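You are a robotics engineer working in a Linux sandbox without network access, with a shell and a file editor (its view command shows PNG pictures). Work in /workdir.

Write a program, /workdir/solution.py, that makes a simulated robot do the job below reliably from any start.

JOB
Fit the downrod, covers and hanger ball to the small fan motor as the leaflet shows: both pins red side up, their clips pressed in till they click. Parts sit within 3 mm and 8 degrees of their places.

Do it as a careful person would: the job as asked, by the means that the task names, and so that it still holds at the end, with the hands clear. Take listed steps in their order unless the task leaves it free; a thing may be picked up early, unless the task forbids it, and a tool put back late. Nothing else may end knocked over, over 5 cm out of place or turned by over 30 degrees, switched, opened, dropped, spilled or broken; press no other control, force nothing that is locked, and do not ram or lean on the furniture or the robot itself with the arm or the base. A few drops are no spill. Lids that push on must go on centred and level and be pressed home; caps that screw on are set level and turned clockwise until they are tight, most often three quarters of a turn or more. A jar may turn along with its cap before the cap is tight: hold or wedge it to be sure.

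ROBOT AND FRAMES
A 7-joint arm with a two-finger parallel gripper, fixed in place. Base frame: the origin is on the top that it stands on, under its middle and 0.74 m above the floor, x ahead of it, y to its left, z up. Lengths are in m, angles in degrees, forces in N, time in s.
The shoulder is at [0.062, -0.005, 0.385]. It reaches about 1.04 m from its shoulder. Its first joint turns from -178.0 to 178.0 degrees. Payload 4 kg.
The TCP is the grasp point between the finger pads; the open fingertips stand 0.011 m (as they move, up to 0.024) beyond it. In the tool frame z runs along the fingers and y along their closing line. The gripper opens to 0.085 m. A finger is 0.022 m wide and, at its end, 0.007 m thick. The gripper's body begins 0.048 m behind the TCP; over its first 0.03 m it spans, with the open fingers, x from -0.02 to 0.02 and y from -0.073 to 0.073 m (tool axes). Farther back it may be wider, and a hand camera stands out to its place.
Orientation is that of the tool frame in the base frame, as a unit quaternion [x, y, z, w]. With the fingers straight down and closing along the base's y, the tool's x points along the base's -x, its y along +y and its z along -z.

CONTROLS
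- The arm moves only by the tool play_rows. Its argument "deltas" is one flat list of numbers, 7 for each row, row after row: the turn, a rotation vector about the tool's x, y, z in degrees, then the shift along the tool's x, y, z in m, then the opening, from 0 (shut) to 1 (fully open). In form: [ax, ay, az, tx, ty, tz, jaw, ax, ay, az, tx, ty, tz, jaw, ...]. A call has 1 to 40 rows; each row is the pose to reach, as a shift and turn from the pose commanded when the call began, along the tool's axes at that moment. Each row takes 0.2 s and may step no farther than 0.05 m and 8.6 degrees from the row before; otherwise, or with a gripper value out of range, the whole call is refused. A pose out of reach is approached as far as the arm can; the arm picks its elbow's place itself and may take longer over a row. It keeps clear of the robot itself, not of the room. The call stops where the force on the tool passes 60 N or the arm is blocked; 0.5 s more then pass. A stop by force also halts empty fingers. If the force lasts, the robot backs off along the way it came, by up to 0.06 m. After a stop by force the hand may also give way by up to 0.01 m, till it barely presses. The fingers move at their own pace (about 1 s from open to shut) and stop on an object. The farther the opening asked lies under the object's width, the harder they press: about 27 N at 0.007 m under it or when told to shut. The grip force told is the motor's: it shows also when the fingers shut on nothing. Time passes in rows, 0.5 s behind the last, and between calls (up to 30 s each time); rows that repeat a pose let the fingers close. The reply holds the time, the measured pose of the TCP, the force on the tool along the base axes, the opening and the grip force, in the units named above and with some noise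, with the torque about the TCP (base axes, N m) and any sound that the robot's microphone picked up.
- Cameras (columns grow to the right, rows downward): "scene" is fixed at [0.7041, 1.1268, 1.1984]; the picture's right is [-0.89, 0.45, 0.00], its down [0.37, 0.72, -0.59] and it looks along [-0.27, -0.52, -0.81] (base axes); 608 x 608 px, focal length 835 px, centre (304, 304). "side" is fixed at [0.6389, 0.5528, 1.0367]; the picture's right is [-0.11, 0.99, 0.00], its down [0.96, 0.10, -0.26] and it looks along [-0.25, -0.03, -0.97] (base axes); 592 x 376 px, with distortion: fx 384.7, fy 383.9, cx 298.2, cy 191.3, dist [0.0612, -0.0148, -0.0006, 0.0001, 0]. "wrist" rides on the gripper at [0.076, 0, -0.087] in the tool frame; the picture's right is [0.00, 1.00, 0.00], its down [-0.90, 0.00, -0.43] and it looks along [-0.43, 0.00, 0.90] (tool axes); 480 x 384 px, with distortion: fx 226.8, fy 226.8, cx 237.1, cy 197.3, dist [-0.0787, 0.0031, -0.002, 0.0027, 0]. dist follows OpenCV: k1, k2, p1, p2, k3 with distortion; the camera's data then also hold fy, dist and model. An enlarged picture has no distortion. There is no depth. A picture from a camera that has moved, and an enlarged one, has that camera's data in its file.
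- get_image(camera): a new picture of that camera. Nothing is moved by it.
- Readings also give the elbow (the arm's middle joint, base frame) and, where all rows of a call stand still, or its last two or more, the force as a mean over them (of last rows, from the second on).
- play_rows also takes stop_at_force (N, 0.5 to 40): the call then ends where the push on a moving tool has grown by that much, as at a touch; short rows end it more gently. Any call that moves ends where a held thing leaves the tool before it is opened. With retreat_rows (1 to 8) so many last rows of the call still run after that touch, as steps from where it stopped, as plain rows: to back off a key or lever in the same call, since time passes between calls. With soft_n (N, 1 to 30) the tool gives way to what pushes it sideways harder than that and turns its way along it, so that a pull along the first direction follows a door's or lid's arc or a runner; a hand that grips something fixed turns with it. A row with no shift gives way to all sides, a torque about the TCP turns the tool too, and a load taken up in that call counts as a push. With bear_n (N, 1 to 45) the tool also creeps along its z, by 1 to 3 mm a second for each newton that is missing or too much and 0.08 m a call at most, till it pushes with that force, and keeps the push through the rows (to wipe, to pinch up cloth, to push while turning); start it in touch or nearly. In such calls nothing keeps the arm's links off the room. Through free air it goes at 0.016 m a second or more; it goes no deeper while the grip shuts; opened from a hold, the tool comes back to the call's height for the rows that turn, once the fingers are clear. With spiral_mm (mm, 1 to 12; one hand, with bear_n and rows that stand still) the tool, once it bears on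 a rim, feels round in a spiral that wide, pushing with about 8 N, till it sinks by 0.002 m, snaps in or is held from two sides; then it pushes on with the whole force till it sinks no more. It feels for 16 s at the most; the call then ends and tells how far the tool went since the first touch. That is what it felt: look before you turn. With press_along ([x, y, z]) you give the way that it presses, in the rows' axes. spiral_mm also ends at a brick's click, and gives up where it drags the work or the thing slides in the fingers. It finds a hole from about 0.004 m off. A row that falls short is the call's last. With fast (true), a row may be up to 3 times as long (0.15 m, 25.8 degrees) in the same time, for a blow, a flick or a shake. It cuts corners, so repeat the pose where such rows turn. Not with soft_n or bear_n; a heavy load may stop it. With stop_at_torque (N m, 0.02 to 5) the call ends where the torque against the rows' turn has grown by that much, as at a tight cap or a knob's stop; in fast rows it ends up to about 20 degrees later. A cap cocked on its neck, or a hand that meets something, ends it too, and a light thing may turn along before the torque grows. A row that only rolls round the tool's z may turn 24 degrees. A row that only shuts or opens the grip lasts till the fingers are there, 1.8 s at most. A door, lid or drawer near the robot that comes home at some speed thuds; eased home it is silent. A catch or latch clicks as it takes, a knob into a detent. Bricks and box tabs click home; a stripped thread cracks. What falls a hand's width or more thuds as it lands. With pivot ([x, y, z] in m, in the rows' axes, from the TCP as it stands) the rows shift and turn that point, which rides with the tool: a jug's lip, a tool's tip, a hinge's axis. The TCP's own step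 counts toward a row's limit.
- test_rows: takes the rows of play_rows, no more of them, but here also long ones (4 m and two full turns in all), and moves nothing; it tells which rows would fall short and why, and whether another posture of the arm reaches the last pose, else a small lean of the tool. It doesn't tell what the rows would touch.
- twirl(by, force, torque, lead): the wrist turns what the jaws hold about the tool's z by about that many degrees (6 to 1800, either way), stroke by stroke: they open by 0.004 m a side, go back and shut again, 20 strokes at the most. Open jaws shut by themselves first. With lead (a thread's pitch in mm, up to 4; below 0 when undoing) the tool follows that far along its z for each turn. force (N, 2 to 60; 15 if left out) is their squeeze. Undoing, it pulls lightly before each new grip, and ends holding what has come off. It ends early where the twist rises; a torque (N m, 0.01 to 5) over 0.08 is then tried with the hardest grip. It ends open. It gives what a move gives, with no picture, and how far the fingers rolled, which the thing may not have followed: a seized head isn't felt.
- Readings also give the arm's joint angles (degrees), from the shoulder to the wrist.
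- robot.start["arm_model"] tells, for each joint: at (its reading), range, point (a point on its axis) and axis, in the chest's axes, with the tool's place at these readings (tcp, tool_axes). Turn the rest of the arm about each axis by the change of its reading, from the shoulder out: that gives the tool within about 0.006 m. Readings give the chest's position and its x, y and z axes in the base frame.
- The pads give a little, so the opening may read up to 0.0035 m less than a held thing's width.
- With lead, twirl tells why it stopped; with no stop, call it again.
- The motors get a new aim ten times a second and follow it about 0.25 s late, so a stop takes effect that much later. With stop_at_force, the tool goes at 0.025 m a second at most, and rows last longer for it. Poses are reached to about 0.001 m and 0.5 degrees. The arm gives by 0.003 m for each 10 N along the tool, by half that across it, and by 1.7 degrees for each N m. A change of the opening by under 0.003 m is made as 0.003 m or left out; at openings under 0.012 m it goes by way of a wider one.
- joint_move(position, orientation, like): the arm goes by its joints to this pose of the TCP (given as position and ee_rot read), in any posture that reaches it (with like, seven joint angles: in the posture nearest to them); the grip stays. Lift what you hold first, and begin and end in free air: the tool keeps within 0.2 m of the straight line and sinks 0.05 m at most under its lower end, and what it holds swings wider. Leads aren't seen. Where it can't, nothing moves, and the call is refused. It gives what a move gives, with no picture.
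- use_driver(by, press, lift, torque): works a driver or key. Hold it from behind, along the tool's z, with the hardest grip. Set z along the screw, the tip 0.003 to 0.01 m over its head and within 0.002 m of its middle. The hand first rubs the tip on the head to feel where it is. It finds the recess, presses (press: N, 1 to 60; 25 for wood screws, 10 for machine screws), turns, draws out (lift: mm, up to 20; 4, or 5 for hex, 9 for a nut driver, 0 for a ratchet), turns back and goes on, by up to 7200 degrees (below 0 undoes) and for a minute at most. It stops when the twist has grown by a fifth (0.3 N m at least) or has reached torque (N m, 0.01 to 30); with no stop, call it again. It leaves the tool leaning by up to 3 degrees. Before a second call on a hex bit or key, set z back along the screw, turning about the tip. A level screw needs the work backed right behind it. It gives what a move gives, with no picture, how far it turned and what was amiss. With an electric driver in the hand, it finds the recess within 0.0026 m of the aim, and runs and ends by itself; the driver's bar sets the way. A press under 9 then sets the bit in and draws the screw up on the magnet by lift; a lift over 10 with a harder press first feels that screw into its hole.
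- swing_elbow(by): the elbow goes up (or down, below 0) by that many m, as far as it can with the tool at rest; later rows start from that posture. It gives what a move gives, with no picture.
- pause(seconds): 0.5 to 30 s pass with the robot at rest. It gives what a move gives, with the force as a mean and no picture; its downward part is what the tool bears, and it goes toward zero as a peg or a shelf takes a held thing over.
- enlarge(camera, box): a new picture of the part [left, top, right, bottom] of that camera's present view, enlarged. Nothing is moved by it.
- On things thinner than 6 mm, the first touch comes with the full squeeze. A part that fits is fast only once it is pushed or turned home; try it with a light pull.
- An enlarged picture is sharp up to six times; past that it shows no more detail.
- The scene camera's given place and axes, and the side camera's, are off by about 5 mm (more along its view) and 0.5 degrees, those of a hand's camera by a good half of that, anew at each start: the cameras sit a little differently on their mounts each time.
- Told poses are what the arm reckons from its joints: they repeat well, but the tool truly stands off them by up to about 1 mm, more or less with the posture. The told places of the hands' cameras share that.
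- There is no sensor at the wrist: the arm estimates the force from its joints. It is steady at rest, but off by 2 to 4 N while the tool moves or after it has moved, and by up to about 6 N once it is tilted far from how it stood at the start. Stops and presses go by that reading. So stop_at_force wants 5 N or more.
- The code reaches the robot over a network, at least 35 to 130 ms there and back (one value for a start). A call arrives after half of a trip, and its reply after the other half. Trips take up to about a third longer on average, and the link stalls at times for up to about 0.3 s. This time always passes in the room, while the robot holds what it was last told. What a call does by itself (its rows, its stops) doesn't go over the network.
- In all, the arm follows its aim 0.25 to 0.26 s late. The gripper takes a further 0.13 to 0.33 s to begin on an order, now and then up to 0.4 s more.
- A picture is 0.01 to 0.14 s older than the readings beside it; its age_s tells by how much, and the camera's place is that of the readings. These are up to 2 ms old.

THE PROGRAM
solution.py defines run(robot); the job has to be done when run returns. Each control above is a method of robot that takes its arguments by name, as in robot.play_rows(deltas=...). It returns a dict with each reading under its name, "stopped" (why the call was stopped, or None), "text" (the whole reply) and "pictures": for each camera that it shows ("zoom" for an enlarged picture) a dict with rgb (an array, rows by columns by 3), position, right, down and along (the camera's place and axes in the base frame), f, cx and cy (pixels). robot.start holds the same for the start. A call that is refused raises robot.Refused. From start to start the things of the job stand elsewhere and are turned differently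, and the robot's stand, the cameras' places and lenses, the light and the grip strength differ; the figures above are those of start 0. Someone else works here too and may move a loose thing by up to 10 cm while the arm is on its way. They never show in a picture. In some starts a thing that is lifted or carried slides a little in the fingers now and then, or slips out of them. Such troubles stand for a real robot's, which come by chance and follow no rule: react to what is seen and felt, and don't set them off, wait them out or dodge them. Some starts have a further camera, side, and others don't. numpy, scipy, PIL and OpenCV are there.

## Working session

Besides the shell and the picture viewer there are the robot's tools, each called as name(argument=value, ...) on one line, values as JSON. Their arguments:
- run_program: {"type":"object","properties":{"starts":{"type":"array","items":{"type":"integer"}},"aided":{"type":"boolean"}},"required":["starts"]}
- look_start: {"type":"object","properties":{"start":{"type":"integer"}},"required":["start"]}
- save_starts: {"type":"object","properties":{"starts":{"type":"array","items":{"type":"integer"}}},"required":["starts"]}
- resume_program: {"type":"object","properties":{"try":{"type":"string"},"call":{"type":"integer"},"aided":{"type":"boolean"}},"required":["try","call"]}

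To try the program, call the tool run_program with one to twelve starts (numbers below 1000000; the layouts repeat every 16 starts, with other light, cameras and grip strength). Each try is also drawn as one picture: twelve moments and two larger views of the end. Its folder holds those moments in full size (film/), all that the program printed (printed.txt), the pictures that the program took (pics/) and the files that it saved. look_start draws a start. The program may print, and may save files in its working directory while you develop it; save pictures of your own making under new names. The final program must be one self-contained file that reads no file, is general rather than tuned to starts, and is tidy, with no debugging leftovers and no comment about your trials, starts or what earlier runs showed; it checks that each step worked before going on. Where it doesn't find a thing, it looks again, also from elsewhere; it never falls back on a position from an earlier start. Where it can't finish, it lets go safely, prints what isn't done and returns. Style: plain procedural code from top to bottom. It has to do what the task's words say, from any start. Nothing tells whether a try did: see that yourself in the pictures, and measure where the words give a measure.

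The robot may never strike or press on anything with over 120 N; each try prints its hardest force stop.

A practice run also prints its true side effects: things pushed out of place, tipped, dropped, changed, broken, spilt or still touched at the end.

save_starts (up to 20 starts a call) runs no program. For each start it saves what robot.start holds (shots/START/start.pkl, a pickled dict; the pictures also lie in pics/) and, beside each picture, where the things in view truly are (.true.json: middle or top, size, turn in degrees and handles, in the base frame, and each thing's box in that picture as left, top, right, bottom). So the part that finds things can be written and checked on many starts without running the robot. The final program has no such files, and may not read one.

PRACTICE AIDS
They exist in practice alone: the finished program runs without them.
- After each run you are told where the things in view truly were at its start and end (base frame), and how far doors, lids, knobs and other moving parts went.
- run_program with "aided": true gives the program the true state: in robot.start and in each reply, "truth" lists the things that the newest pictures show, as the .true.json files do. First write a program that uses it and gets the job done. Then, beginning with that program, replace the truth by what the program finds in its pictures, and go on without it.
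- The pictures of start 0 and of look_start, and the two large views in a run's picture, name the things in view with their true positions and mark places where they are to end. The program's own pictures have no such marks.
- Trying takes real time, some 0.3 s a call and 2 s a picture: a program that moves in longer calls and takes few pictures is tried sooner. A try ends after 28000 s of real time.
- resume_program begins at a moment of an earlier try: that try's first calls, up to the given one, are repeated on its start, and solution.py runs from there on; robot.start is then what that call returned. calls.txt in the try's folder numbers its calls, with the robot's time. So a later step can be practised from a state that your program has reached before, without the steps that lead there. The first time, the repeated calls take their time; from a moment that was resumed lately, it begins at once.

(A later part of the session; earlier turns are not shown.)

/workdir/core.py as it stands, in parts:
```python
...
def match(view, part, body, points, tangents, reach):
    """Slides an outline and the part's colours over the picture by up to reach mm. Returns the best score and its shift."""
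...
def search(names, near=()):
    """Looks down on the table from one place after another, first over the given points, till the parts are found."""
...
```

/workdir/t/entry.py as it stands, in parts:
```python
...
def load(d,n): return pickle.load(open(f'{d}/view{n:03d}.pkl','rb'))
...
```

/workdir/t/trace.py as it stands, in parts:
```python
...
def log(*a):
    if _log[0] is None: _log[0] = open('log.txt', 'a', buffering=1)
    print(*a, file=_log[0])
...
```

```bash
cd /workdir && cat > t/cx.py <<'EOF'
# per-step x error of the hand during the lower clip's press
import pickle,sys,re,glob,numpy as np
num=lambda s:np.array([float(x) for x in s.split()])
np.set_printoptions(linewidth=220,precision=1,suppress=True)
for b in sys.argv[2:]:
  for d in sorted(glob.glob(f'runs/{b}_start*')):
    L=open(d+'/log.txt').read().split('\n'); which=sys.argv[1]
    i=[k for k,l in enumerate(L) if l.startswith('>> click_home '+which)]
    if len(i)!=1: continue
    i=i[0]; P=re.compile(r'#\d+ play_.*? t [\d.]+ \[([^\]]*)\] \[([^\]]*)\] F \[([^\]]*)\] w ([\d.]+)')
    pre=[P.search(l) for l in L[:i] if P.search(l)][-1]; steps=[]; snap=False
    cl=re.search(r'now \[([^\]]*)\] \[([^\]]*)\]',[l for l in L[:i] if which+' clip change' in l][-1])
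    pn=re.search(r'now \[([^\]]*)\] \[([^\]]*)\]',[l for l in L[:i] if which+' pin change' in l][-1])
    for l in L[i:]:
        m=P.search(l)
        if m:
            steps.append(m)
            if 'snap' in l: snap=True; break
        if l.startswith('>> let_go'): break
    if not snap: continue
    W=lambda ls:[int(m[1]) for l in ls if (m:=re.match(r'\s+view (\d+) wrist',l))]
    j=[k for k,l in enumerate(L) if k>i and l.startswith('>> inspect_clip')][0]
    z=.117 if which=='lower' else .237
    tr=pickle.load(open(f'{d}/view{W(L[j:])[0]:03d}.pkl','rb'))['truth']
    c=[t for t in tr if 'clip' in t['name'] and abs(t['centre'][2]-z)<.012];p=[t for t in tr if 'pin' in t['name'] and abs(t['centre'][2]-z+.01)<.004]
    if not c or not p: continue
    yaw=(c[0]['yaw']-p[0]['yaw']+180)%360-180
    cx=num(pn[1])[0]-36.55-num(cl[1])[0]
    print(d[-3:],'yaw %+d'%yaw,'hand %+.1f'%((num(pre[2])[0]%180)-90),'cx %+.1f'%cx,'x',np.array([num(s[1])[0]-num(pre[1])[0] for s in steps]),'Fz',np.array([num(s[3])[2]-num(pre[3])[2] for s in steps]).round().astype(int), 'lean',num(pre[2])[1])
EOF
python3 -m t.cx lower 033 036 037 038
```

```text
236 yaw +2 hand -0.3 cx -0.3 x [-0.2 -1.6 -1.5 -0.9 -1.2 -1.7 -1.4 -1.4 -1.5] Fz [-1 -2 -2 -1  2  4  5  6  5] lean 24.5
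237 yaw -1 hand -0.1 cx +0.4 x [ 0.3  0.   0.1 -0.7 -0.3 -0.3 -0.1  0.3  0.6] Fz [ 1  0  1  1  4  6  8 10 10] lean 31.3
238 yaw -7 hand -1.1 cx +0.1 x [ 0.  -0.1  0.8  0.1  0.4  0.6  1.1  1.2  0.7  0.9] Fz [0 0 0 1 3 5 8 7 9 9] lean -32.2
240 yaw -5 hand +0.5 cx -0.4 x [-1.3 -0.9 -1.  -0.1 -0.6 -0.5 -0.2 -0.3 -0.3  0.1 -0.2] Fz [0 0 0 1 3 4 5 6 8 8 8] lean 32.1
241 yaw -7 hand -2.7 cx -0.5 x [-0.4  0.2  0.   0.3  0.7  1.1  0.6  1.1  0.8] Fz [ 1  0 -1 -1  0  2  3  5  6] lean -29.9
242 yaw -3 hand -1.2 cx -0.1 x [-0.4  0.2  0.1 -0.2 -0.2 -0.2 -0.6 -0.1 -0.5 -0.4  0.   0.4] Fz [0 1 0 1 2 3 5 5 7 8 9 8] lean 38.3
243 yaw +0 hand -0.9 cx -0.7 x [-0.7 -1.7 -2.1 -2.  -1.6 -1.7 -2.  -1.7 -1.2] Fz [-1 -2 -3 -1  3  5  8 10 11] lean -29.8
244 yaw -1 hand -0.2 cx -0.0 x [-0.6 -0.7 -0.6 -0.4  0.1 -0.7 -0.2 -0.7 -0.6 -0.2] Fz [ 0  0  0  2  5  6  8 10 11 14] lean 32.0
245 yaw +2 hand +1.9 cx -0.1 x [-1.3 -0.5  0.1  0.3  0.3 -0.1  0. ] Fz [0 0 0 1 2 4 5] lean -31.8
246 yaw +4 hand +0.7 cx -0.0 x [-0.2 -0.9 -0.9 -1.5 -1.2 -0.5] Fz [1 1 1 2 6 6] lean -31.8
247 yaw +6 hand +0.7 cx -0.1 x [-0.5 -1.8 -1.9 -2.  -2.2 -2.  -1.8] Fz [0 0 1 5 6 8 8] lean -40.1
252 yaw +2 hand -0.2 cx +0.1 x [-0.1  0.1 -0.3 -1.3 -0.4 -1.  -0.1] Fz [1 1 0 1 4 6 6] lean 32.4
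253 yaw -1 hand +0.2 cx -0.2 x [-0.8 -1.1 -1.  -0.2 -0.4 -0.2 -0.7 -0.5 -0.2 -0.2  0.1] Fz [ 0  0  1  1  3  4  7  9 11 13 15] lean 29.5
254 yaw -3 hand -2.2 cx +0.8 x [-0.2  0.6  0.8  0.1  0.4  0.4  0.8  0.6] Fz [ 0 -1  0  1  5  6  8  8] lean -32.4
255 yaw -1 hand +1.9 cx -0.2 x [-0.4 -1.  -0.4 -0.7 -0.5 -0.1 -0.2  0.1  0.6  0.1 -0.2 -0.1] Fz [ 0  0  0  0  3  5  6  8 11 11 12 13] lean 31.9
256 yaw -2 hand -2.0 cx -0.1 x [-0.1 -0.1 -0.2 -1.   0.2  0.3  0.  -0.2  0.3] Fz [0 0 1 0 2 3 5 7 8] lean 31.3
257 yaw +1 hand +2.0 cx -0.1 x [ 0.1 -0.3 -0.5 -0.5 -0.3 -0.4 -0.3 -0.2  0.4] Fz [ 0  0  0  1  5  7  9 11 11] lean -31.6
258 yaw +1 hand +0.6 cx -0.0 x [-0.8 -0.2 -0.1 -0.4 -1.1 -0.2 -1.  -0.6 -0.7 -0.8 -1.  -0.8 -0.5 -0.4] Fz [ 0 -1 -1  1  2  3  5  6  7  8  8  9 11 11] lean 25.7
259 yaw -4 hand -2.4 cx +0.2 x [-0.5 -0.9 -0.5 -0.4 -0.5 -0.5 -0.3  0.2 -0.2] Fz [ 0  2  0  1  4  6  6  9 10] lean -22.6
261 yaw +2 hand +2.2 cx +0.2 x [ 0.1 -0.2 -0.1  0.7  0.2  0.4  0.1] Fz [0 0 0 1 2 4 4] lean 25.4
262 yaw +1 hand +1.4 cx -0.0 x [-0.1  0.2  0.1 -0.5  0.2 -0.1  0.2  0.2] Fz [0 0 0 2 4 5 6 6] lean -39.3
263 yaw -3 hand -1.2 cx -0.1 x [-0.2 -0.2 -0.5 -0.4 -0.2  0.5  0.3  0.5] Fz [-1 -1 -2  0  3  5  7  8] lean 31.7
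264 yaw -5 hand -0.7 cx -0.1 x [-0.4 -0.7 -0.7 -0.8  0.3 -0.6  0.   0.1 -0.2  0.2  0.1] Fz [-1  0 -1  0  4  4  6  8  8 10 11] lean 32.1
265 yaw +0 hand -0.4 cx -0.2 x [-0.7 -0.1 -0.8 -0.5 -0.3 -0.1 -0.3 -0.1] Fz [-2 -2 -1  1  3  5  7  8] lean 31.4
266 yaw -3 hand -1.8 cx -0.1 x [ 0.2  0.  -0.4 -0.5  0.7  0.5  0.1] Fz [0 0 0 1 3 4 6] lean 24.3
267 yaw -2 hand +0.2 cx -0.3 x [-1.1 -0.2 -0.7 -0.7 -0.5 -0.6  0.   0.  -0.4  0.1] Fz [ 0 -1  0  2  4  5  8  9 11 14] lean 32.3
268 yaw +0 hand -0.9 cx +0.3 x [-0.2 -0.3  0.2 -0.2 -0.7 -0.4 -0.5  0.2] Fz [ 0 -1 -1 -1  2  3  5  5] lean 31.5
269 yaw -5 hand +0.3 cx -0.5 x [-1.2 -0.6 -0.5 -0.8  0.1 -0.5 -0.5 -0.4 -0.1  0.8 -0.1  0.1] Fz [ 0  1 -1  1  4  4  7  8 10 12 13 13] lean 30.4
270 yaw -1 hand +0.2 cx -0.2 x [-0.7 -0.8 -0.8 -0.7 -0.8 -0.6 -0.3  0.  -0.2 -0.2] Fz [ 0  0  0  0  3  5  7  9 11 12] lean -31.9
271 yaw -3 hand -0.5 cx +0.1 x [-0.5 -0.3  0.1 -0.3  0.2  0.3  0.4  0.5  0.1 -0.1  0.3] Fz [ 0  0  1  2  5  6  7  8  9 10 12] lean 31.4
272 yaw +0 hand +0.6 cx +0.2 x [0.  0.2 0.2 0.4 0.3 0.6 0.5 0.7 0.4] Fz [-1 -1  1  2  4  6  7  9  9] lean 25.1
273 yaw +0 hand +0.6 cx -0.0 x [-0.5 -0.5  0.   0.  -0.5  0.   0.6  0. ] Fz [0 1 0 2 5 7 9 9] lean -31.5
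274 yaw +3 hand -0.8 cx +0.1 x [-0.1 -0.3 -0.4 -0.5 -0.5 -0.1 -0.5 -0.3 -0.7 -0.6 -0.7 -0.7 -0.6 -0.2] Fz [ 0  0  0  2  4  4  5  6  7  9 10 10 12 13] lean 32.6
275 yaw -1 hand +0.0 cx -0.3 x [-0.9 -0.9 -0.9  0.   0.1  0.3 -0.8  0.1 -0.2 -0.1] Fz [ 1  0 -1  3  4  7  8 11 12 14] lean 25.1
276 yaw +0 hand +1.1 cx +0.3 x [0.4 0.5 0.7 0.9 0.8] Fz [0 0 1 4 6] lean 32.0
277 yaw -3 hand -1.0 cx -0.2 x [-0.5 -0.2 -0.7 -1.2 -0.6 -0.2 -0.5] Fz [1 1 0 2 5 7 7] lean -30.0
278 yaw -1 hand +1.0 cx +0.2 x [ 0.3  0.3  0.   0.1 -0.2  0.1  0.   0.1  0.6  0.9  0.7] Fz [ 0  0  0  0  2  4  6  7  8 11 11] lean 25.2
279 yaw -3 hand +0.0 cx +0.3 x [0.4 0.2 0.4 0.2 0.4 1.1 0.8 0.2 0.3 0.8 0.3 0.9] Fz [-1 -1 -1  0  3  4  6  7  9 11 11 11] lean 31.8
280 yaw -8 hand -1.1 cx +0.1 x [-0.3  0.  -0.5 -0.3 -0.1  0.3  0.7  0.   0.2  0.9  0.8  0.9] Fz [ 0 -1 -1 -1  2  3  6  5  7  9 10 11] lean 32.4
281 yaw -2 hand +0.5 cx -0.4 x [-0.7 -0.5 -0.4 -0.2 -0.2 -0.2 -0.2  0.9  0.5  0.5] Fz [ 0  0  0  2  5  8 10 12 15 14] lean 31.7
282 yaw -2 hand -1.3 cx -0.1 x [ 0.2 -0.3 -0.5 -0.4 -0.2 -0.4  0.2  0.2  0.2] Fz [ 1  0 -1  0  2  4  5  5  7] lean 23.9
283 yaw -8 hand +0.8 cx +0.1 x [-0.3 -0.3 -0.4 -0.3  0.   0.3 -0.3  0.4  0.4  0.3  0.7 -0.1  0.3  0.5  0.7] Fz [ 0  0  0  1  3  5  6  7  8  9 11 11 12 13 13] lean 32.0
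284 yaw +8 hand -1.7 cx -0.2 x [-0.3  0.  -0.6 -0.6 -0.9 -1.  -1.6 -1.4 -1.6 -1.8 -1.4] Fz [ 1  1  2  2  5  7  8  9 11 12 12] lean 23.0
285 yaw -2 hand +1.2 cx -0.0 x [-0.3 -0.4 -0.9  0.  -0.2  0.7  0.8  0.6  0.1  0.5] Fz [ 0  0  0  2  4  6  7  7 10 10] lean 31.2
286 yaw -1 hand -0.8 cx +0.1 x [-0.3 -0.4 -0.1  0.   0.2  0.5  0.5  0.6  0.5] Fz [-1 -1  0  0  2  4  6  8  8] lean -30.9
287 yaw -3 hand -1.5 cx +0.1 x [-0.1 -0.1 -0.3 -0.2 -0.2 -0.4 -0.1  0.1] Fz [0 0 1 1 3 4 6 7] lean 30.9
```

```bash
cd /workdir && cat t/slips.py; python3 -m t.slips 033 036 037 038 2>&1 | tail -60
```

```text
import re,sys,glob,numpy as np
def V(x,k=0): return np.array(re.findall(r'\[([^\]]*)\]',x)[k].split(),float)
for f in sorted(glob.glob('runs/0[123]*_start*/log.txt')):
    run=f.split('/')[1]
    if int(run[:3])<17: continue
    L=open(f).read().split('\n')
    for i,l in enumerate(L):
        if l.startswith('TROUBLE') and 'slipped' in l:
            if any('INJECT drop' in x for x in L[max(0,i-8):i]): continue
            C=[x for x in L[:i] if x.startswith(' #') and ' t ' in x]
            j=max(k for k in range(i) if L[k].startswith('>> pick'))
            lifts=[k for k in range(j,i) if L[k].startswith('>> lift')]
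            t0=float([x for x in L[:lifts[0] if lifts else i] if x.startswith(' #') and ' t ' in x][-1].split(' t ')[1].split()[0])
            a,b=C[-2],C[-1]
            ph=[x for x in L[:i] if x.startswith('>>')][-1][3:].split()[0]
            after=[x for x in L[i:] if x.startswith('DONE') or 'not found' in x or 'no way' in x][:1]
            rec=[k for k in range(i,len(L)) if L[k].startswith('RECOGNISE '+' '.join(l.split()[2:-5])+' True')][:1]
            land=V([x for x in L[:rec[0]] if x.startswith('LIKELIEST')][-1]).round() if rec else None
            print(run[:3],run[9:],' '.join(l.split()[2:-5]),ph,b.split()[1],'dt %.1f..%.1f'%(float(a.split(' t ')[1].split()[0])-t0,float(b.split(' t ')[1].split()[0])-t0),V(a.split(' t ')[1]).round().astype(int),V(b.split(' t ')[1]).round().astype(int),'->',land,after[0][:22] if after else '')
027 204 lower pin lift play_ dt 1.8..2.9 [146 -72  51] [145 -72  65] -> [135. -85.  16.]   REFUSED joint_move i
027 204 upper pin lift play_ dt 1.7..2.9 [ -37 -155   53] [ -37 -155   68] -> [ -43. -154.   15.] TROUBLE not found: upp
027 204 upper pin lay_down play_ dt 4.9..10.8 [ -61 -161   81] [ -61 -161  250] -> None TROUBLE not found: upp
027 208 canopy bring_in play_ dt 5.7..9.0 [-147   47  116] [-147   47  194] -> [-205.   62.   10.] DONE canopy [0.5 0.4 0
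027 208 canopy lift pause dt 4.0..5.1 [-146   46  116] [-147   46  116] -> [-196.   58.    9.] DONE canopy [0.5 0.4 0
027 210 canopy bring_in play_ dt 4.9..9.7 [-179  125  116] [-180  126  189] -> [-220.   88.    9.] DONE canopy [0.4 1.  0
029 213 upper pin lay_down joint dt 18.1..20.5 [  85 -181  396] [  71 -171  399] -> [ 132. -149.   17.] DONE upper pin [0.1 1.
029 214 ball lift pause dt 3.8..5.0 [275  55 108] [276  54 108] -> [277.  56.   9.] DONE ball [-0.3  0.3  
029 217 rod lift play_ dt 1.8..3.7 [175  64 171] [175  64 203] -> [176.  65.   9.] DONE rod [0.  0.5 0.3]
029 217 lower pin bring_in play_ dt 5.1..9.0 [-103 -212   73] [-103 -212  157] -> None TROUBLE not found: low
029 220 lower pin bring_in play_ dt 4.9..8.4 [148 -60  83] [148 -60 203] -> [103. -26.  17.]   REFUSED joint_move i
029 223 lower pin lift play_ dt 1.8..3.2 [ 130 -103   51] [ 130 -103   73] -> [ 116. -115.   16.]   REFUSED joint_move i
029 223 lower pin lift play_ dt 1.7..3.2 [ 132 -104   52] [ 132 -104   72] -> [ 113. -102.   16.]   REFUSED joint_move i
030 175 upper pin lay_down play_ dt 127.1..129.8 [ 104 -153  340] [ 104 -154   94] -> [ 109. -131.   14.]   REFUSED joint_move i
030 191 ring bring_in play_ dt 18.8..20.3 [  -3 -142  442] [  30 -123  446] -> [  79. -144.    9.] DONE ring [-0.   0.4  
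030 222 rod lift play_ dt 1.9..3.8 [176  65 172] [176  65 200] -> [174.  66.   9.] DONE rod [-0.2  0.3  0
030 222 lower pin bring_in play_ dt 5.3..9.3 [ 111 -135   83] [  96 -124  243] -> [ 107. -126.   16.] DONE lower pin [-0.2  
030 222 upper pin lay_down play_ dt 11.4..16.7 [  52 -141  130] [  97 -164  143] -> [ 162. -141.   16.]   REFUSED joint_move i
030 224 ring bring_in play_ dt 5.1..14.4 [-268 -102   78] [-268 -101  246] -> [-261. -103.    9.]   REFUSED joint_move i
030 224 ring bring_in play_ dt 5.2..14.8 [-266 -103   79] [-266 -103  340] -> [-263. -103.    9.]   REFUSED joint_move i
030 225 rod bring_in joint dt 8.1..9.7 [175  66 340] [110  28 344] -> [132.  37.  11.] DONE rod [-0.2  0.4  0
030 226 lower pin lift play_ dt 0.0..1.6 [332  73  38] [333  73  51] -> [335.  57.  13.] DONE lower pin [0.2 0.
031 218 lower pin bring_in play_ dt 15.0..17.2 [ 133 -131  340] [116 -82 326] -> [166.   7.  16.]   REFUSED joint_move i
031 218 lower pin bring_in play_ dt 5.1..8.5 [ -95 -127   83] [ -95 -128  150] -> [ -69. -137.   18.]   REFUSED joint_move i
031 218 lower pin bring_in play_ dt 5.2..8.8 [ -86 -131   83] [ -86 -132  206] -> [-117. -119.   16.]   REFUSED joint_move i
031 218 lower pin lift play_ dt 1.7..4.0 [-103 -154   51] [-103 -154   82] -> [-111. -141.   17.]   REFUSED joint_move i
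031 218 lower pin lay_down play_ dt 23.0..24.3 [-320 -118  280] [-319 -119  203] -> [-289. -120.   18.] DONE lower pin [-0.4  
031 225 ball bring_in joint dt 10.0..12.2 [255  60 369] [210  30 385] -> [218.  30.   9.] DONE ball [-0.3  0.3  
031 225 upper pin bring_in joint dt 10.4..12.1 [ -10 -148  340] [  -8 -146  340] -> [ -66. -160.   15.]   REFUSED joint_move i
032 228 upper pin lift play_ dt 1.8..3.9 [317  98  54] [317  99  86] -> [292. 118.  14.]   REFUSED joint_move i
032 229 upper pin roll_upright play_ dt -8.4..0.0 [ 37   1 242] [ 37   4 234] -> None 
032 229 upper pin roll_upright play_ dt -10.2..0.0 [ 38  -3 242] [ 38   1 238] -> None 
032 232 upper pin lay_down play_ dt 19.6..21.0 [  70 -160  250] [  71 -160  136] -> None TROUBLE not found: upp
033 237 cover lift play_ dt 1.8..4.3 [ 308 -112  112] [ 308 -111  143] -> [ 325. -113.    8.] DONE cover [-0.2  0.2 
033 238 lower pin bring_in play_ dt 5.1..8.8 [ 111 -135   83] [  99 -126  220] -> [ 115. -140.   15.] DONE lower pin [0.1 1.
033 238 ring bring_in play_ dt 9.6..14.4 [-139 -116   78] [-134 -120  183] -> None TROUBLE not found: rin
033 239 lower pin bring_in play_ dt 4.8..8.3 [ 130 -103   81] [ 124 -100  195] -> [196. -78.  18.] DONE lower pin [0.6 0.
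033 239 lower pin bring_in joint dt 10.5..12.3 [-322 -146  340] [-269 -160  344] -> [-269.  -75.   18.] DONE lower pin [0.6 0.
033 241 lower pin lay_down play_ dt 10.6..14.6 [ 110 -110   82] [  68 -150   83] -> [  74. -147.   14.] DONE lower pin [-0.3  
033 242 canopy lift play_ dt 1.8..3.9 [-179  124   85] [-179  124  116] -> [-225.   80.    9.] DONE canopy [0.6 0.4 0
033 244 lower pin lift play_ dt 3.7..7.5 [  74 -158   83] [118 -95  82] -> [ 119. -116.   16.] DONE lower pin [1.  0.
033 247 canopy bring_in play_ dt 4.8..12.0 [-312  -89  115] [-312  -89  216] -> [-335.  -52.    8.] DONE canopy [0.5 0.6 0
035 248 lower pin lay_down play_ dt 9.4..12.7 [ 290 -138   80] [ 291 -138  153] -> [284. -84.  13.] DONE lower pin [0.8 0.
035 248 upper pin lay_down joint dt 12.8..16.2 [ 343 -111  250] [ 241 -156  209] -> [ 230. -135.   12.] DONE upper pin [1.3 0.
035 250 lower pin bring_in play_ dt 16.7..19.5 [ 165 -119  340] [138 -60 328] -> [318. -88.  19.] DONE lower pin [0.2 0.
036 254 lower pin bring_in play_ dt 10.9..16.4 [180 -68  83] [180 -69 341] -> [213. -88.  16.] DONE lower pin [-0.7  
036 256 ball bring_in joint dt 10.0..12.3 [223  66 369] [153  13 386] -> None TROUBLE not found: bal
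036 258 lower pin lay_down joint dt 34.9..43.7 [ 87   3 339] [  45 -150  337] -> [  36. -152.   16.] DONE lower pin [0.7 0.
036 258 ball bring_in play_ dt 4.9..7.7 [275  57 108] [275  58 201] -> [273.  58.   9.] DONE ball [0.3 1.1 0.1
036 259 cover bring_in play_ dt 8.0..12.5 [289 -97 142] [289 -97 298] -> [ 299. -108.    9.]   REFUSED joint_move i
036 260 cover bring_in play_ dt 9.5..14.0 [ 245 -100  142] [244 -99 324] -> [ 306. -115.    8.] DONE cover [1.  0.8 0.
037 273 upper pin lift play_ dt 3.8..7.2 [ -11 -148   84] [  57 -122   83] -> [  62. -131.   15.] DONE upper pin [0.  0.
038 276 cover bring_in play_ dt 9.3..15.5 [ 246 -101  142] [131 -54 294] -> [146.  -6.  72.] TROUBLE there is no wa
038 277 lower pin lift play_ dt 1.7..3.0 [246 104  54] [246 104  72] -> [243. 111.  15.] DONE lower pin [-0.3  
038 277 upper pin lay_down play_ dt 35.0..37.3 [  64 -152   76] [  64 -152   45] -> [  92. -133.   15.] DONE upper pin [-0.1  
038 277 upper pin lift play_ dt 0.0..1.9 [ 102 -125   38] [ 102 -125   52] -> [  93. -133.   15.] DONE upper pin [-0.1  
038 280 upper pin lay_down play_ dt 7.0..13.2 [ 346 -110   89] [ 313 -116   96] -> [ 315. -110.   12.]   REFUSED joint_move i
038 280 upper pin lay_down play_ dt 30.3..32.2 [ 108 -139   82] [ 107 -139   61] -> [ 113. -130.   12.] DONE upper pin [-0.   
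038 287 canopy bring_in play_ dt 5.1..10.2 [-336  -57  115] [-241  -47  219] -> [-318.  -49.    8.] DONE canopy [0.7 0.4 0
038 287 upper pin lift play_ dt 1.8..4.1 [ 250 -184   59] [ 250 -185   90] -> [ 236. -175.   14.] DONE upper pin [-0.1  
```

```bash
cd /workdir && cat src/g_find.py; cat src/b_shapes2.py
```

```text
# ---------------------------------------------------------------- measuring parts

SEEN = 0.55   # the agreement from which a part counts as seen


def tool_now():
    return rig["tool"] @ rig["drift"]


def pose_of(name):
    return tool_now() @ things[name]["T"] if things[name]["held"] else things[name]["T"]


def middle_of(name):
    return carry(pose_of(name), things[name]["shape"]["bound"][0])


def bystanders(but=None):
    """What may stand between a camera and a part."""
    return [thing for name, thing in things.items() if name != but and not thing.get("lost")]


def share_in_sight(view, name):
    return len(outline(view, things[name], bystanders())[0]) / len(things[name]["shape"]["lines"])


def both_cameras(point, size):
    wrist, scene = close_up("wrist", point, size), close_up("scene", point, size)
    scene["drift"] = wrist["drift"]
    return [wrist, scene]


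def frame_size(shape):
    return 2.3 * shape["bound"][1] + 20


def doubt_resting(body, spread):
    """Doubts a pose along and about the base's axes through the middle of the part."""
    return doubt(body, spread, inverse(body["T"]) @ shift(carry(body["T"], body["shape"]["bound"][0])))


def agreement(found):
    """The share of an outline that lies on edges, over several views, each counted by how much of it it shows.

    A view that agrees counts for more than one that doesn't, since something unknown may stand in that one's way."""
    weights = np.minimum(found[:, 1], 0.3) * (0.3 + found[:, 0])
    return float(found[:, 0] @ weights / max(weights.sum(), 0.15))


def best_fit(views, bodies, free, others, searches, enough=0.75):
    """Fits the free bodies, the drift and the scene camera to pairs of views, searching wider while a body sits badly.

    Changes nothing; returns the first body's agreement, and each unknown with its fitted pose."""
    unknowns = [*free, views[1]["lens"], *(view["drift"] for view in views[::2])]
    start, best = [u["T"] for u in unknowns], None
    for search in searches:
        found = fit([(view, body) for body in bodies for view in views], unknowns, search, others)
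        quality = [agreement(rows) for rows in found.reshape(len(bodies), len(views), 2)]
        if best is None or sum(quality) > sum(best[0]) + 0.03:
            best = quality, [(u, u["T"]) for u in unknowns]
        for u, T in zip(unknowns, start):
            u["T"] = T
        if min(best[0]) > enough:
            break
    return best[0][0], best[1]


def observe(views, free, fixed=()):
    """Refits the free things to the views, and the arm's drift by the fixed ones.

    Returns the agreement of the first of the free things; if that one is not seen, nothing is changed."""
    bodies = [things[name] for name in (*free, *fixed)]
    quality, fitted = best_fit(views, bodies, bodies[:len(free)], bystanders(), (0, 4, 12))
    if quality > SEEN:
        for unknown, T in fitted:
            unknown["T"] = T
        rig["drift"] = views[0]["drift"]["T"]
    return quality


def match(view, part, body, points, tangents, reach):
    """Slides an outline and the part's colours over the picture by up to reach mm. Returns the best score and its shift."""
    steps = int(reach * pixels_per_mm(view, body))
    scores = shift_scores(view, body, *pixels_and_normals(view, body, points, tangents), steps)
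    colours = patches(part, placed(body, view), eye_pose(view)[:3, 3])
    for colour, probes in colours:
        weight = 0.35 if colour == "other" else 0.6
        scores *= 1 - weight + weight * slide([colour_maps(view)[colour]] * len(probes), project(view, probes), steps)
    _, score, _, jump = cv2.minMaxLoc(scores)
    telling = part != "pin" or any(colour == "red" for colour, _ in colours)
    return score * (1.0 if telling else 0.75), np.subtract(jump, steps)


def tint(views, part, body, others):
    """How well the colours at a part's place match its own, in the views that show them."""
    matches = {}
    for view in views:
        for colour, probes in patches(part, placed(body, view), eye_pose(view)[:3, 3]):
            probes = probes[in_sight(view, probes, others)]
            if len(probes):
                matches.setdefault(colour, []).append(sample(colour_maps(view)[colour], project(view, probes)[None]).mean())
    return float(np.mean([np.mean(values) for values in matches.values()] or [1.0]))


def redness(views, pin):
    """How red the place of a pin's red face is, in the view that shows it best, if only as a sliver."""
    probes = np.array([circle(2, z, 4)[:, :3] + 5.5 * X for z in (6.8, 7.2, 7.6)])
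    facing = [view for view in views if unit(carry(inverse(placed(pin, view)), eye_pose(view)[:3, 3]))[2] > 0.03]
    return max((sample(colour_maps(view)["red"], project(view, carry(placed(pin, view), probes))).mean(axis=1).max()
                for view in facing), default=0.0)


def likeliest(views, name, guesses, resting=False):
    """Fits the most promising of these guesses at a part. Returns the best one's agreement, its likeness and itself.

    The likeness goes by the colours and, for a part that rests on the floor, by whether it touches that."""
    part, others, rated = kind(name), bystanders(name), []

    def promise(body):
        outlines = [(view, *outline(view, body, others)) for view in views]
        return sum(match(view, part, body, points[::2], tangents[::2], 4)[0] for view, points, tangents in outlines if len(points) > 24)

    for body in sorted(guesses, key=promise, reverse=True)[:5]:
        quality, fitted = best_fit(views, [body], [body], others, (0, 5), enough=0.9)
        body["T"] = fitted[0][1]
        flipped = dict(body, T=body["T"] @ turn(X, 180))
        if part == "pin" and redness(views, flipped) > max(0.3, redness(views, body)):
            body = flipped
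        afloat = np.clip(abs(floor_distance(part, body["T"])) - 2, 0, 4) if resting else 0
        rated.append((quality, (0.4 + 0.6 * tint(views, part, body, others)) * (1 - 0.06 * afloat), body))
    return max(rated, key=lambda rating: rating[0] * rating[1])


# ---------------------------------------------------------------- finding the parts

def attitudes(part, fallen):
    """For each way that a part may rest, its poses turned about the vertical."""
    found = []
    for rest in rests(part)[:None if fallen else 1]:
        upright, large = abs(rest[2, 2]) > 0.999, SHAPES[part]["bound"][1] > 50
        step = 360 if upright and part not in ("ball", "clip") else 5 if large else 12
        rolls = (0, 90, 180, 270) if part == "pin" and rest[2, 2] > 0.9 else (0,)
        found.append([turn(Z, yaw) @ rest @ turn(X, roll) for yaw in range(0, 180 if upright and part != "clip" else 360, step) for roll in rolls])
    return found


def scan(view, part, spots, poses, reach):
    """Slides the part in each pose over the picture, up to reach mm from each spot. Returns pairs of score and pose."""
    shape, eye, found = SHAPES[part], eye_pose(view)[:3, 3], []
    for spot, pose in product(spots, poses):
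        body = dict(T=shift(spot) @ pose, shape=shape, held=False)
        points, tangents = edges_from(shape, carry(inverse(body["T"]), eye))
        chosen = np.linspace(0, len(points) - 1, 130).astype(int)
        chosen = chosen[~hidden(carry(body["T"], points[chosen]), eye, shape, body["T"])]
        score, jump = match(view, part, body, points[chosen], tangents[chosen], reach)
        middle = carry(body["T"], shape["bound"][0])
        found.append((score, shift(on_plane(view, project(view, middle) + jump, middle[2]) - middle) @ body["T"]))
    return found


def best_first(found, least):
    return [T for score, T in sorted(found, key=lambda pair: -pair[0]) if score > least]


def sweep(view, part, fallen):
    """Scans all of the board and the table round it that the view shows. Returns poses, the likeliest first."""
    found = []
    for poses in attitudes(part, fallen):
        pitch = np.clip(2600 / carry(poses[0], SHAPES[part]["skin"])[:, 2].max(), 25, 130)
        spots = carry(kit(), [(x + pitch / 2, y + pitch / 2, BOARD_TOP) for x in np.arange(-450, 450, pitch)
                              for y in np.arange(-225, 165, pitch)])
        found += scan(view, part, spots[in_picture(view, project(view, spots), -pitch / 3)], poses, 0.6 * pitch)
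    return best_first(found, 0.25)


def tilts_at(name, T, fallen):
    """How a part that is seen at about T may be tilted: over the board's edge or, after a fall, propped on something."""
    middle, radius = carry(T, SHAPES[kind(name)]["bound"][0]), SHAPES[kind(name)]["bound"][1]
    edge = np.abs(carry(inverse(kit()), middle)[:2] - SHAPES["board"]["bound"][0][:2]) - [360, 160]
    astride = abs(edge.max()) < radius
    propped = fallen and kind(name) != "clip" and clearance(middle[None], [name, "board", "table"]) < 0.9 * radius
    if kind(name) == "pin":
        return [turn(np.cross(Z, T[:3, 0]), tilt) for tilt in (-6, -12, 9, 17, 24) if astride or propped]
    over_edge = [turn(kit()[:3, 1 - np.argmax(edge)], tilt) for tilt in (12, -12) if astride]
    return over_edge + [turn(turn(Z, a)[:3, 0], tilt) for a in range(0, 360, 45) for tilt in (15, 30) if propped]


def variants(name, T, eye, fallen):
    """Guesses at a part that is seen at about T: turned about its axis, tilted, on the board or on the table."""
    part, shape, tilts = kind(name), SHAPES[kind(name)], tilts_at(name, T, fallen)
    middle, level, guesses = carry(T, shape["bound"][0]), np.eye(4), []
    spins = [turn(X, roll) for roll in (0, 90, 180, 270)] if part == "pin" else [
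        turn(Z, spin) for spin in (range(0, 180, 15) if part in ("rod", "ball") else (0,))]
    lies = [(level, False)] + [(tilt, False) for tilt in tilts] + ([(level, True)] if tilts else [])
    for (tilt, on_table), spin in product(lies, spins):
        pose = turned_about(T @ spin, middle, tilt)
        for _ in range(4):
            gap = carry(pose, shape["skin"])[:, 2].min() if on_table else floor_distance(part, pose)
            pose = shift((middle - eye) * gap / (eye[2] - middle[2])) @ pose
        guesses.append(doubt_resting(dict(T=pose, shape=shape, held=False), [3, 3, 2, *[5 if tilts else 2] * 2, 8]))
    return guesses


def recognise(name, T, fallen=None):
    """Looks closely for a part at T or, if told whether it may have fallen, in any pose there. Returns whether it is found."""
    part, shape = kind(name), SHAPES[kind(name)]
    middle = carry(T, shape["bound"][0])
    views = both_cameras(middle, frame_size(shape) + 15)
    guesses = [doubt_resting(dict(T=T, shape=shape, held=False), [3, 3, 2, 2, 2, 8])]
    if fallen is not None:
        poses = [pose for poses in attitudes(part, fallen) for pose in poses]
        rough = best_first(scan(views[0], part, [[*middle[:2], BOARD_TOP]], poses, 20), 0.15)[:4]
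        guesses = [guess for pose in rough for guess in variants(name, pose, eye_pose(views[0])[:3, 3], fallen)]
    if not guesses:
        return False
    quality, likeness, body = likeliest(views, name, guesses, resting=fallen is not None)
    if part == "pin":   # the gleam along its shank passes for an edge
        nudged = [turned_about(body["T"], body["T"][:3, 3], turn(Z, yaw)) for yaw in np.linspace(-7, 7, 5)]
        quality, likeness, body = likeliest(views, name, [doubt_resting(dict(body, T=T), [2, 2, 2, 3, 3, 4]) for T in nudged], True)
    alike = max(quality * likeness, quality - 0.3) > (0.78 if part == "clip" else 0.6)
    in_view = sum(len(outline(view, body, bystanders(name))[0]) for view in views) > 0.5 * len(shape["lines"])
    if found := alike and in_view and is_vacant(name, body["T"]):
        things[name] = dict(body, quality=quality)
    return found


def look_for(name, view, poses, fallen):
    """Looks at the part's holder and then at the first few different places of these poses. Returns whether it is found."""
    if any(recognise(name, T) for T in holder_poses(name)):
        return True
    tried = []
    for T in poses():
        middle = carry(T, SHAPES[kind(name)]["bound"][0])
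        new = len(tried) < 4 and all(np.linalg.norm(middle - other) > 20 for other in tried)
        if new and is_vacant(name, T) and len(in_sight(view, middle[None], bystanders(name))):
            tried.append(middle)
            if recognise(name, T, fallen):
                return True
    return False


def search(names, near=()):
    """Looks down on the table from one place after another, first over the given points, till the parts are found."""
    missing, fallen = list(names), len(near) > 0
    lookouts = [carry(inverse(kit()), point)[:2] for point in near]
    for x, y in lookouts + [(230, -50), (-230, -50), (0, -130), (330, -150), (-330, -150), (150, 60), (-150, 60)]:
        with suppress(Trouble):
            over(x, y)
            view = mosaic()
            swept = cache(lambda part: sweep(view, part, fallen))
            missing = [name for name in missing if not look_for(name, view, lambda: swept(kind(name)), fallen)]
        if not missing:
            return
    raise Impasse("not found: " + ", ".join(missing))


def motor_shape():
    return turned_shape(
        [(0, 9), (90, 9), (105, 30), (105, 52), (98, 66), (80, 76), (50, 81), (28, 82), (28, 84), (16, 84),
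         (16, 123), (13.7, 123), (11.2, 120), (11.2, 91), (0, 91)], rims=(8, 10, 11, 12), flanks=(9,), pitch=1.2,
        marks=[both_sides(rectangle(16.5, 26.5, -1.5, 1.5, 84.2, 0.5)), cross_hole(16, 3.35, LOWER_HOLE)])


def board_shape():
    lines = np.vstack([rectangle(-360, 360, -190, 130, z, 7) for z in (0, BOARD_TOP)])
    return block_shape([(-360, 360, -190, 130, -20, BOARD_TOP)], lines, pitch=50)


def holders_shape():
    """The rod's holder, the ball's peg, the clips' blocks and the two pin rests, in the kit frame."""
    x, y = ROD_HOLDER
    blocks = [(x - a, x + a, y - b, y + b, BOARD_TOP, 33) for a, b in ((19, 7), (17, 12), (12, 17), (7, 19))]
    blocks += [(x - 12, x + 12, y - 12, y + 12, BOARD_TOP, 24) for x, y in CLIP_BLOCKS]
    blocks.append((267, 283, 47, 63, BOARD_TOP, 30))
    for y in (-42, -124):
        blocks += [(159, 171, y - 9, y + 9, BOARD_TOP, 25), (191, 199, y - 4, y + 4, BOARD_TOP, 17)]
    return block_shape(blocks, pitch=20)


def rod_shape():
    line = [stroke([(10.75, y, 24), (10.75, y, 128)], 2.5) for y in (-0.8, 0.8)]
    return turned_shape([(8.4, 0), (10.65, 0), (10.65, ROD_LENGTH - 0.4), (10.4, ROD_LENGTH), (8.4, ROD_LENGTH)],
                        rims=(1, 3, 4), flanks=(1,),
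                        marks=[both_sides(np.vstack(line)), cross_hole(10.65, 3.35, 16), cross_hole(10.65, 3.35, 136)])


def cover_shape():
    return turned_shape([(41, 0), (43.2, 0), (41.2, 8), (40.2, 18), (39.2, 35), (37.2, 52), (32.7, 62), (18, 62), (18, 79.5),
                         (13.55, 88), (11.6, 88), (11.6, 62), (14, 58), (30, 58), (35, 35)],
                        rims=(1, 6, 9, 10), flanks=(1, 2, 3, 4, 5, 7, 8))


def ring_shape():
    return turned_shape([(20.5, 0), (29, 0), (29, 10), (20.5, 10), (18.7, 8), (18.7, 2)],
                        rims=(0, 1, 2, 3, 4, 5), flanks=(1,), pitch=1.0)


def canopy_shape():
    return turned_shape([(19, 0), (27.05, 0), (27.05, 13), (39.5, 20), (51, 30), (56.4, 41), (60.15, 52), (58.7, 52), (53, 41),
                         (47, 31.5), (37, 22.5), (26, 15), (24, 3), (19, 2)], rims=(1, 6, 13), flanks=(1, 2, 3, 4, 5))


def ball_shape():
    return turned_shape([(11.2, 0), (16.7, 0), (21, 8), (23.1, 18.8), (16, 18.8), (16, 50.2), (15, 51.2), (6.9, 51.2),
                         (6.9, 48), (11.2, 48)], rims=(3, 6, 7), flanks=(1, 2, 4), pitch=1.2,
                        marks=[both_sides(rectangle(8.1, 14.3, -1.6, 1.6, 51.4, 0.5)), cross_hole(16, 3.3, BALL_HOLE)])


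def pin_shape():
    """Origin where the shank leaves the head; the shank runs along -x and the red face looks along z."""
    shank = turned_shape([(0, -PIN_LENGTH), (1.3, -PIN_LENGTH), (3, -39.4), (3, 0), (0, 0)], rims=(1,), flanks=(1, 2), pitch=0.8)
    axis, a = turn(Y, 90), np.linspace(0, 2 * np.pi, 25)
    hole = stroke(np.c_[1.62 * np.cos(a) - PIN_HOLE, 1.62 * np.sin(a), np.sqrt(9 - (1.62 * np.sin(a)) ** 2)], 9)
    head = block_shape([(0, 11, -6, 6, -7, 7)], pitch=6)
    corners = np.array([(x, y, z) for x in (0.27, 10.7) for y in (-5.75, 5.75) for z in (-6.75, 6.75)])
    edges = [stroke([corners[i], corners[i + k]], 0.8)[1:-1] for k in (1, 2, 4) for i in range(8) if not i & k]
    lines = [moved(axis, shank["lines"][::3]), hole, moved(turn(X, 180), hole), *edges,
             rectangle(0.78, 10.2, -5.25, 5.25, 7.1, 0.6)]
    return dict(lines=np.vstack(lines), flanks=shank["flanks"], axis=axis, bound=(np.array([-16.0, 0, 0]), 29.0),
                solid=lambda points: head["solid"](points) | shank["solid"](points @ axis[:3, :3]),
                distance=lambda points: np.minimum(head["distance"](points), shank["distance"](points @ axis[:3, :3])),
                skin=np.vstack([head["skin"], carry(axis, shank["skin"][::3])]))


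def clip_shape():
    """Origin at the tip of the straight leg; the loop stands along z and bulges along y."""
    course = [(0, 0), (0, 24.3), (-1.2, 27.5), (-3, 30.2), (-3.4, 33.8), (-2.8, 37.5), (0, 39.8), (3.6, 40.6), (6.9, 39.5),
              (9.4, 37), (9.8, 34), (8.8, 29.3), (6.9, 24), (1.8, 14.4), (2.2, 12.8), (4.5, 10), (4.2, 6.5), (7.2, 0)]
    wire = stroke([(0, y, z) for y, z in course], 0.6)
    return dict(block_shape([(-0.7, 0.7, -4, 10.5, 0, 41.3)], wire), wire=True, solid=lambda points: points[..., 0] > np.inf)


SHAPES = dict(motor=motor_shape(), board=board_shape(), holders=holders_shape(), rod=rod_shape(), cover=cover_shape(),
              ring=ring_shape(), canopy=canopy_shape(), ball=ball_shape(), pin=pin_shape(), clip=clip_shape())
STAND = block_shape([(-85, 140, -140, 240, 0, 115), (-90, -5, 135, 220, 100, 1200)], pitch=500)   # the robot's plate and pole

# Colours, points that have them, and the way that these must face to be seen, if any.
PAINT = dict(
    rod=[("white", circle(5, z, 4)[:, :3], None) for z in (50, 120)], cover=[("white", circle(26, 45, 10)[:, :3], None)],
    ring=[("brass", circle(24, 6, 10)[:, :3], None)], canopy=[("white", circle(44, 26, 10)[:, :3], None)],
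    ball=[("black", circle(14, 25, 10)[:, :3], None), ("red", np.array([(x, 0, 51.4) for x in (-12, -10, 10, 12)]), Z)], clip=[],
    pin=[("grey", np.outer(range(-32, -2, 6), X), None), ("other", carry(shift(-20, 0, 0) @ turn(Y, 90), circle(11, 0, 10)[:, :3]), None)] + [
        ("grey" if roll else "red", carry(turn(X, roll), circle(2, 6.5, 4)[:, :3] + 5.5 * X), turn(X, roll)[:3, 2])
        for roll in (0, 90, 180, 270)])
```

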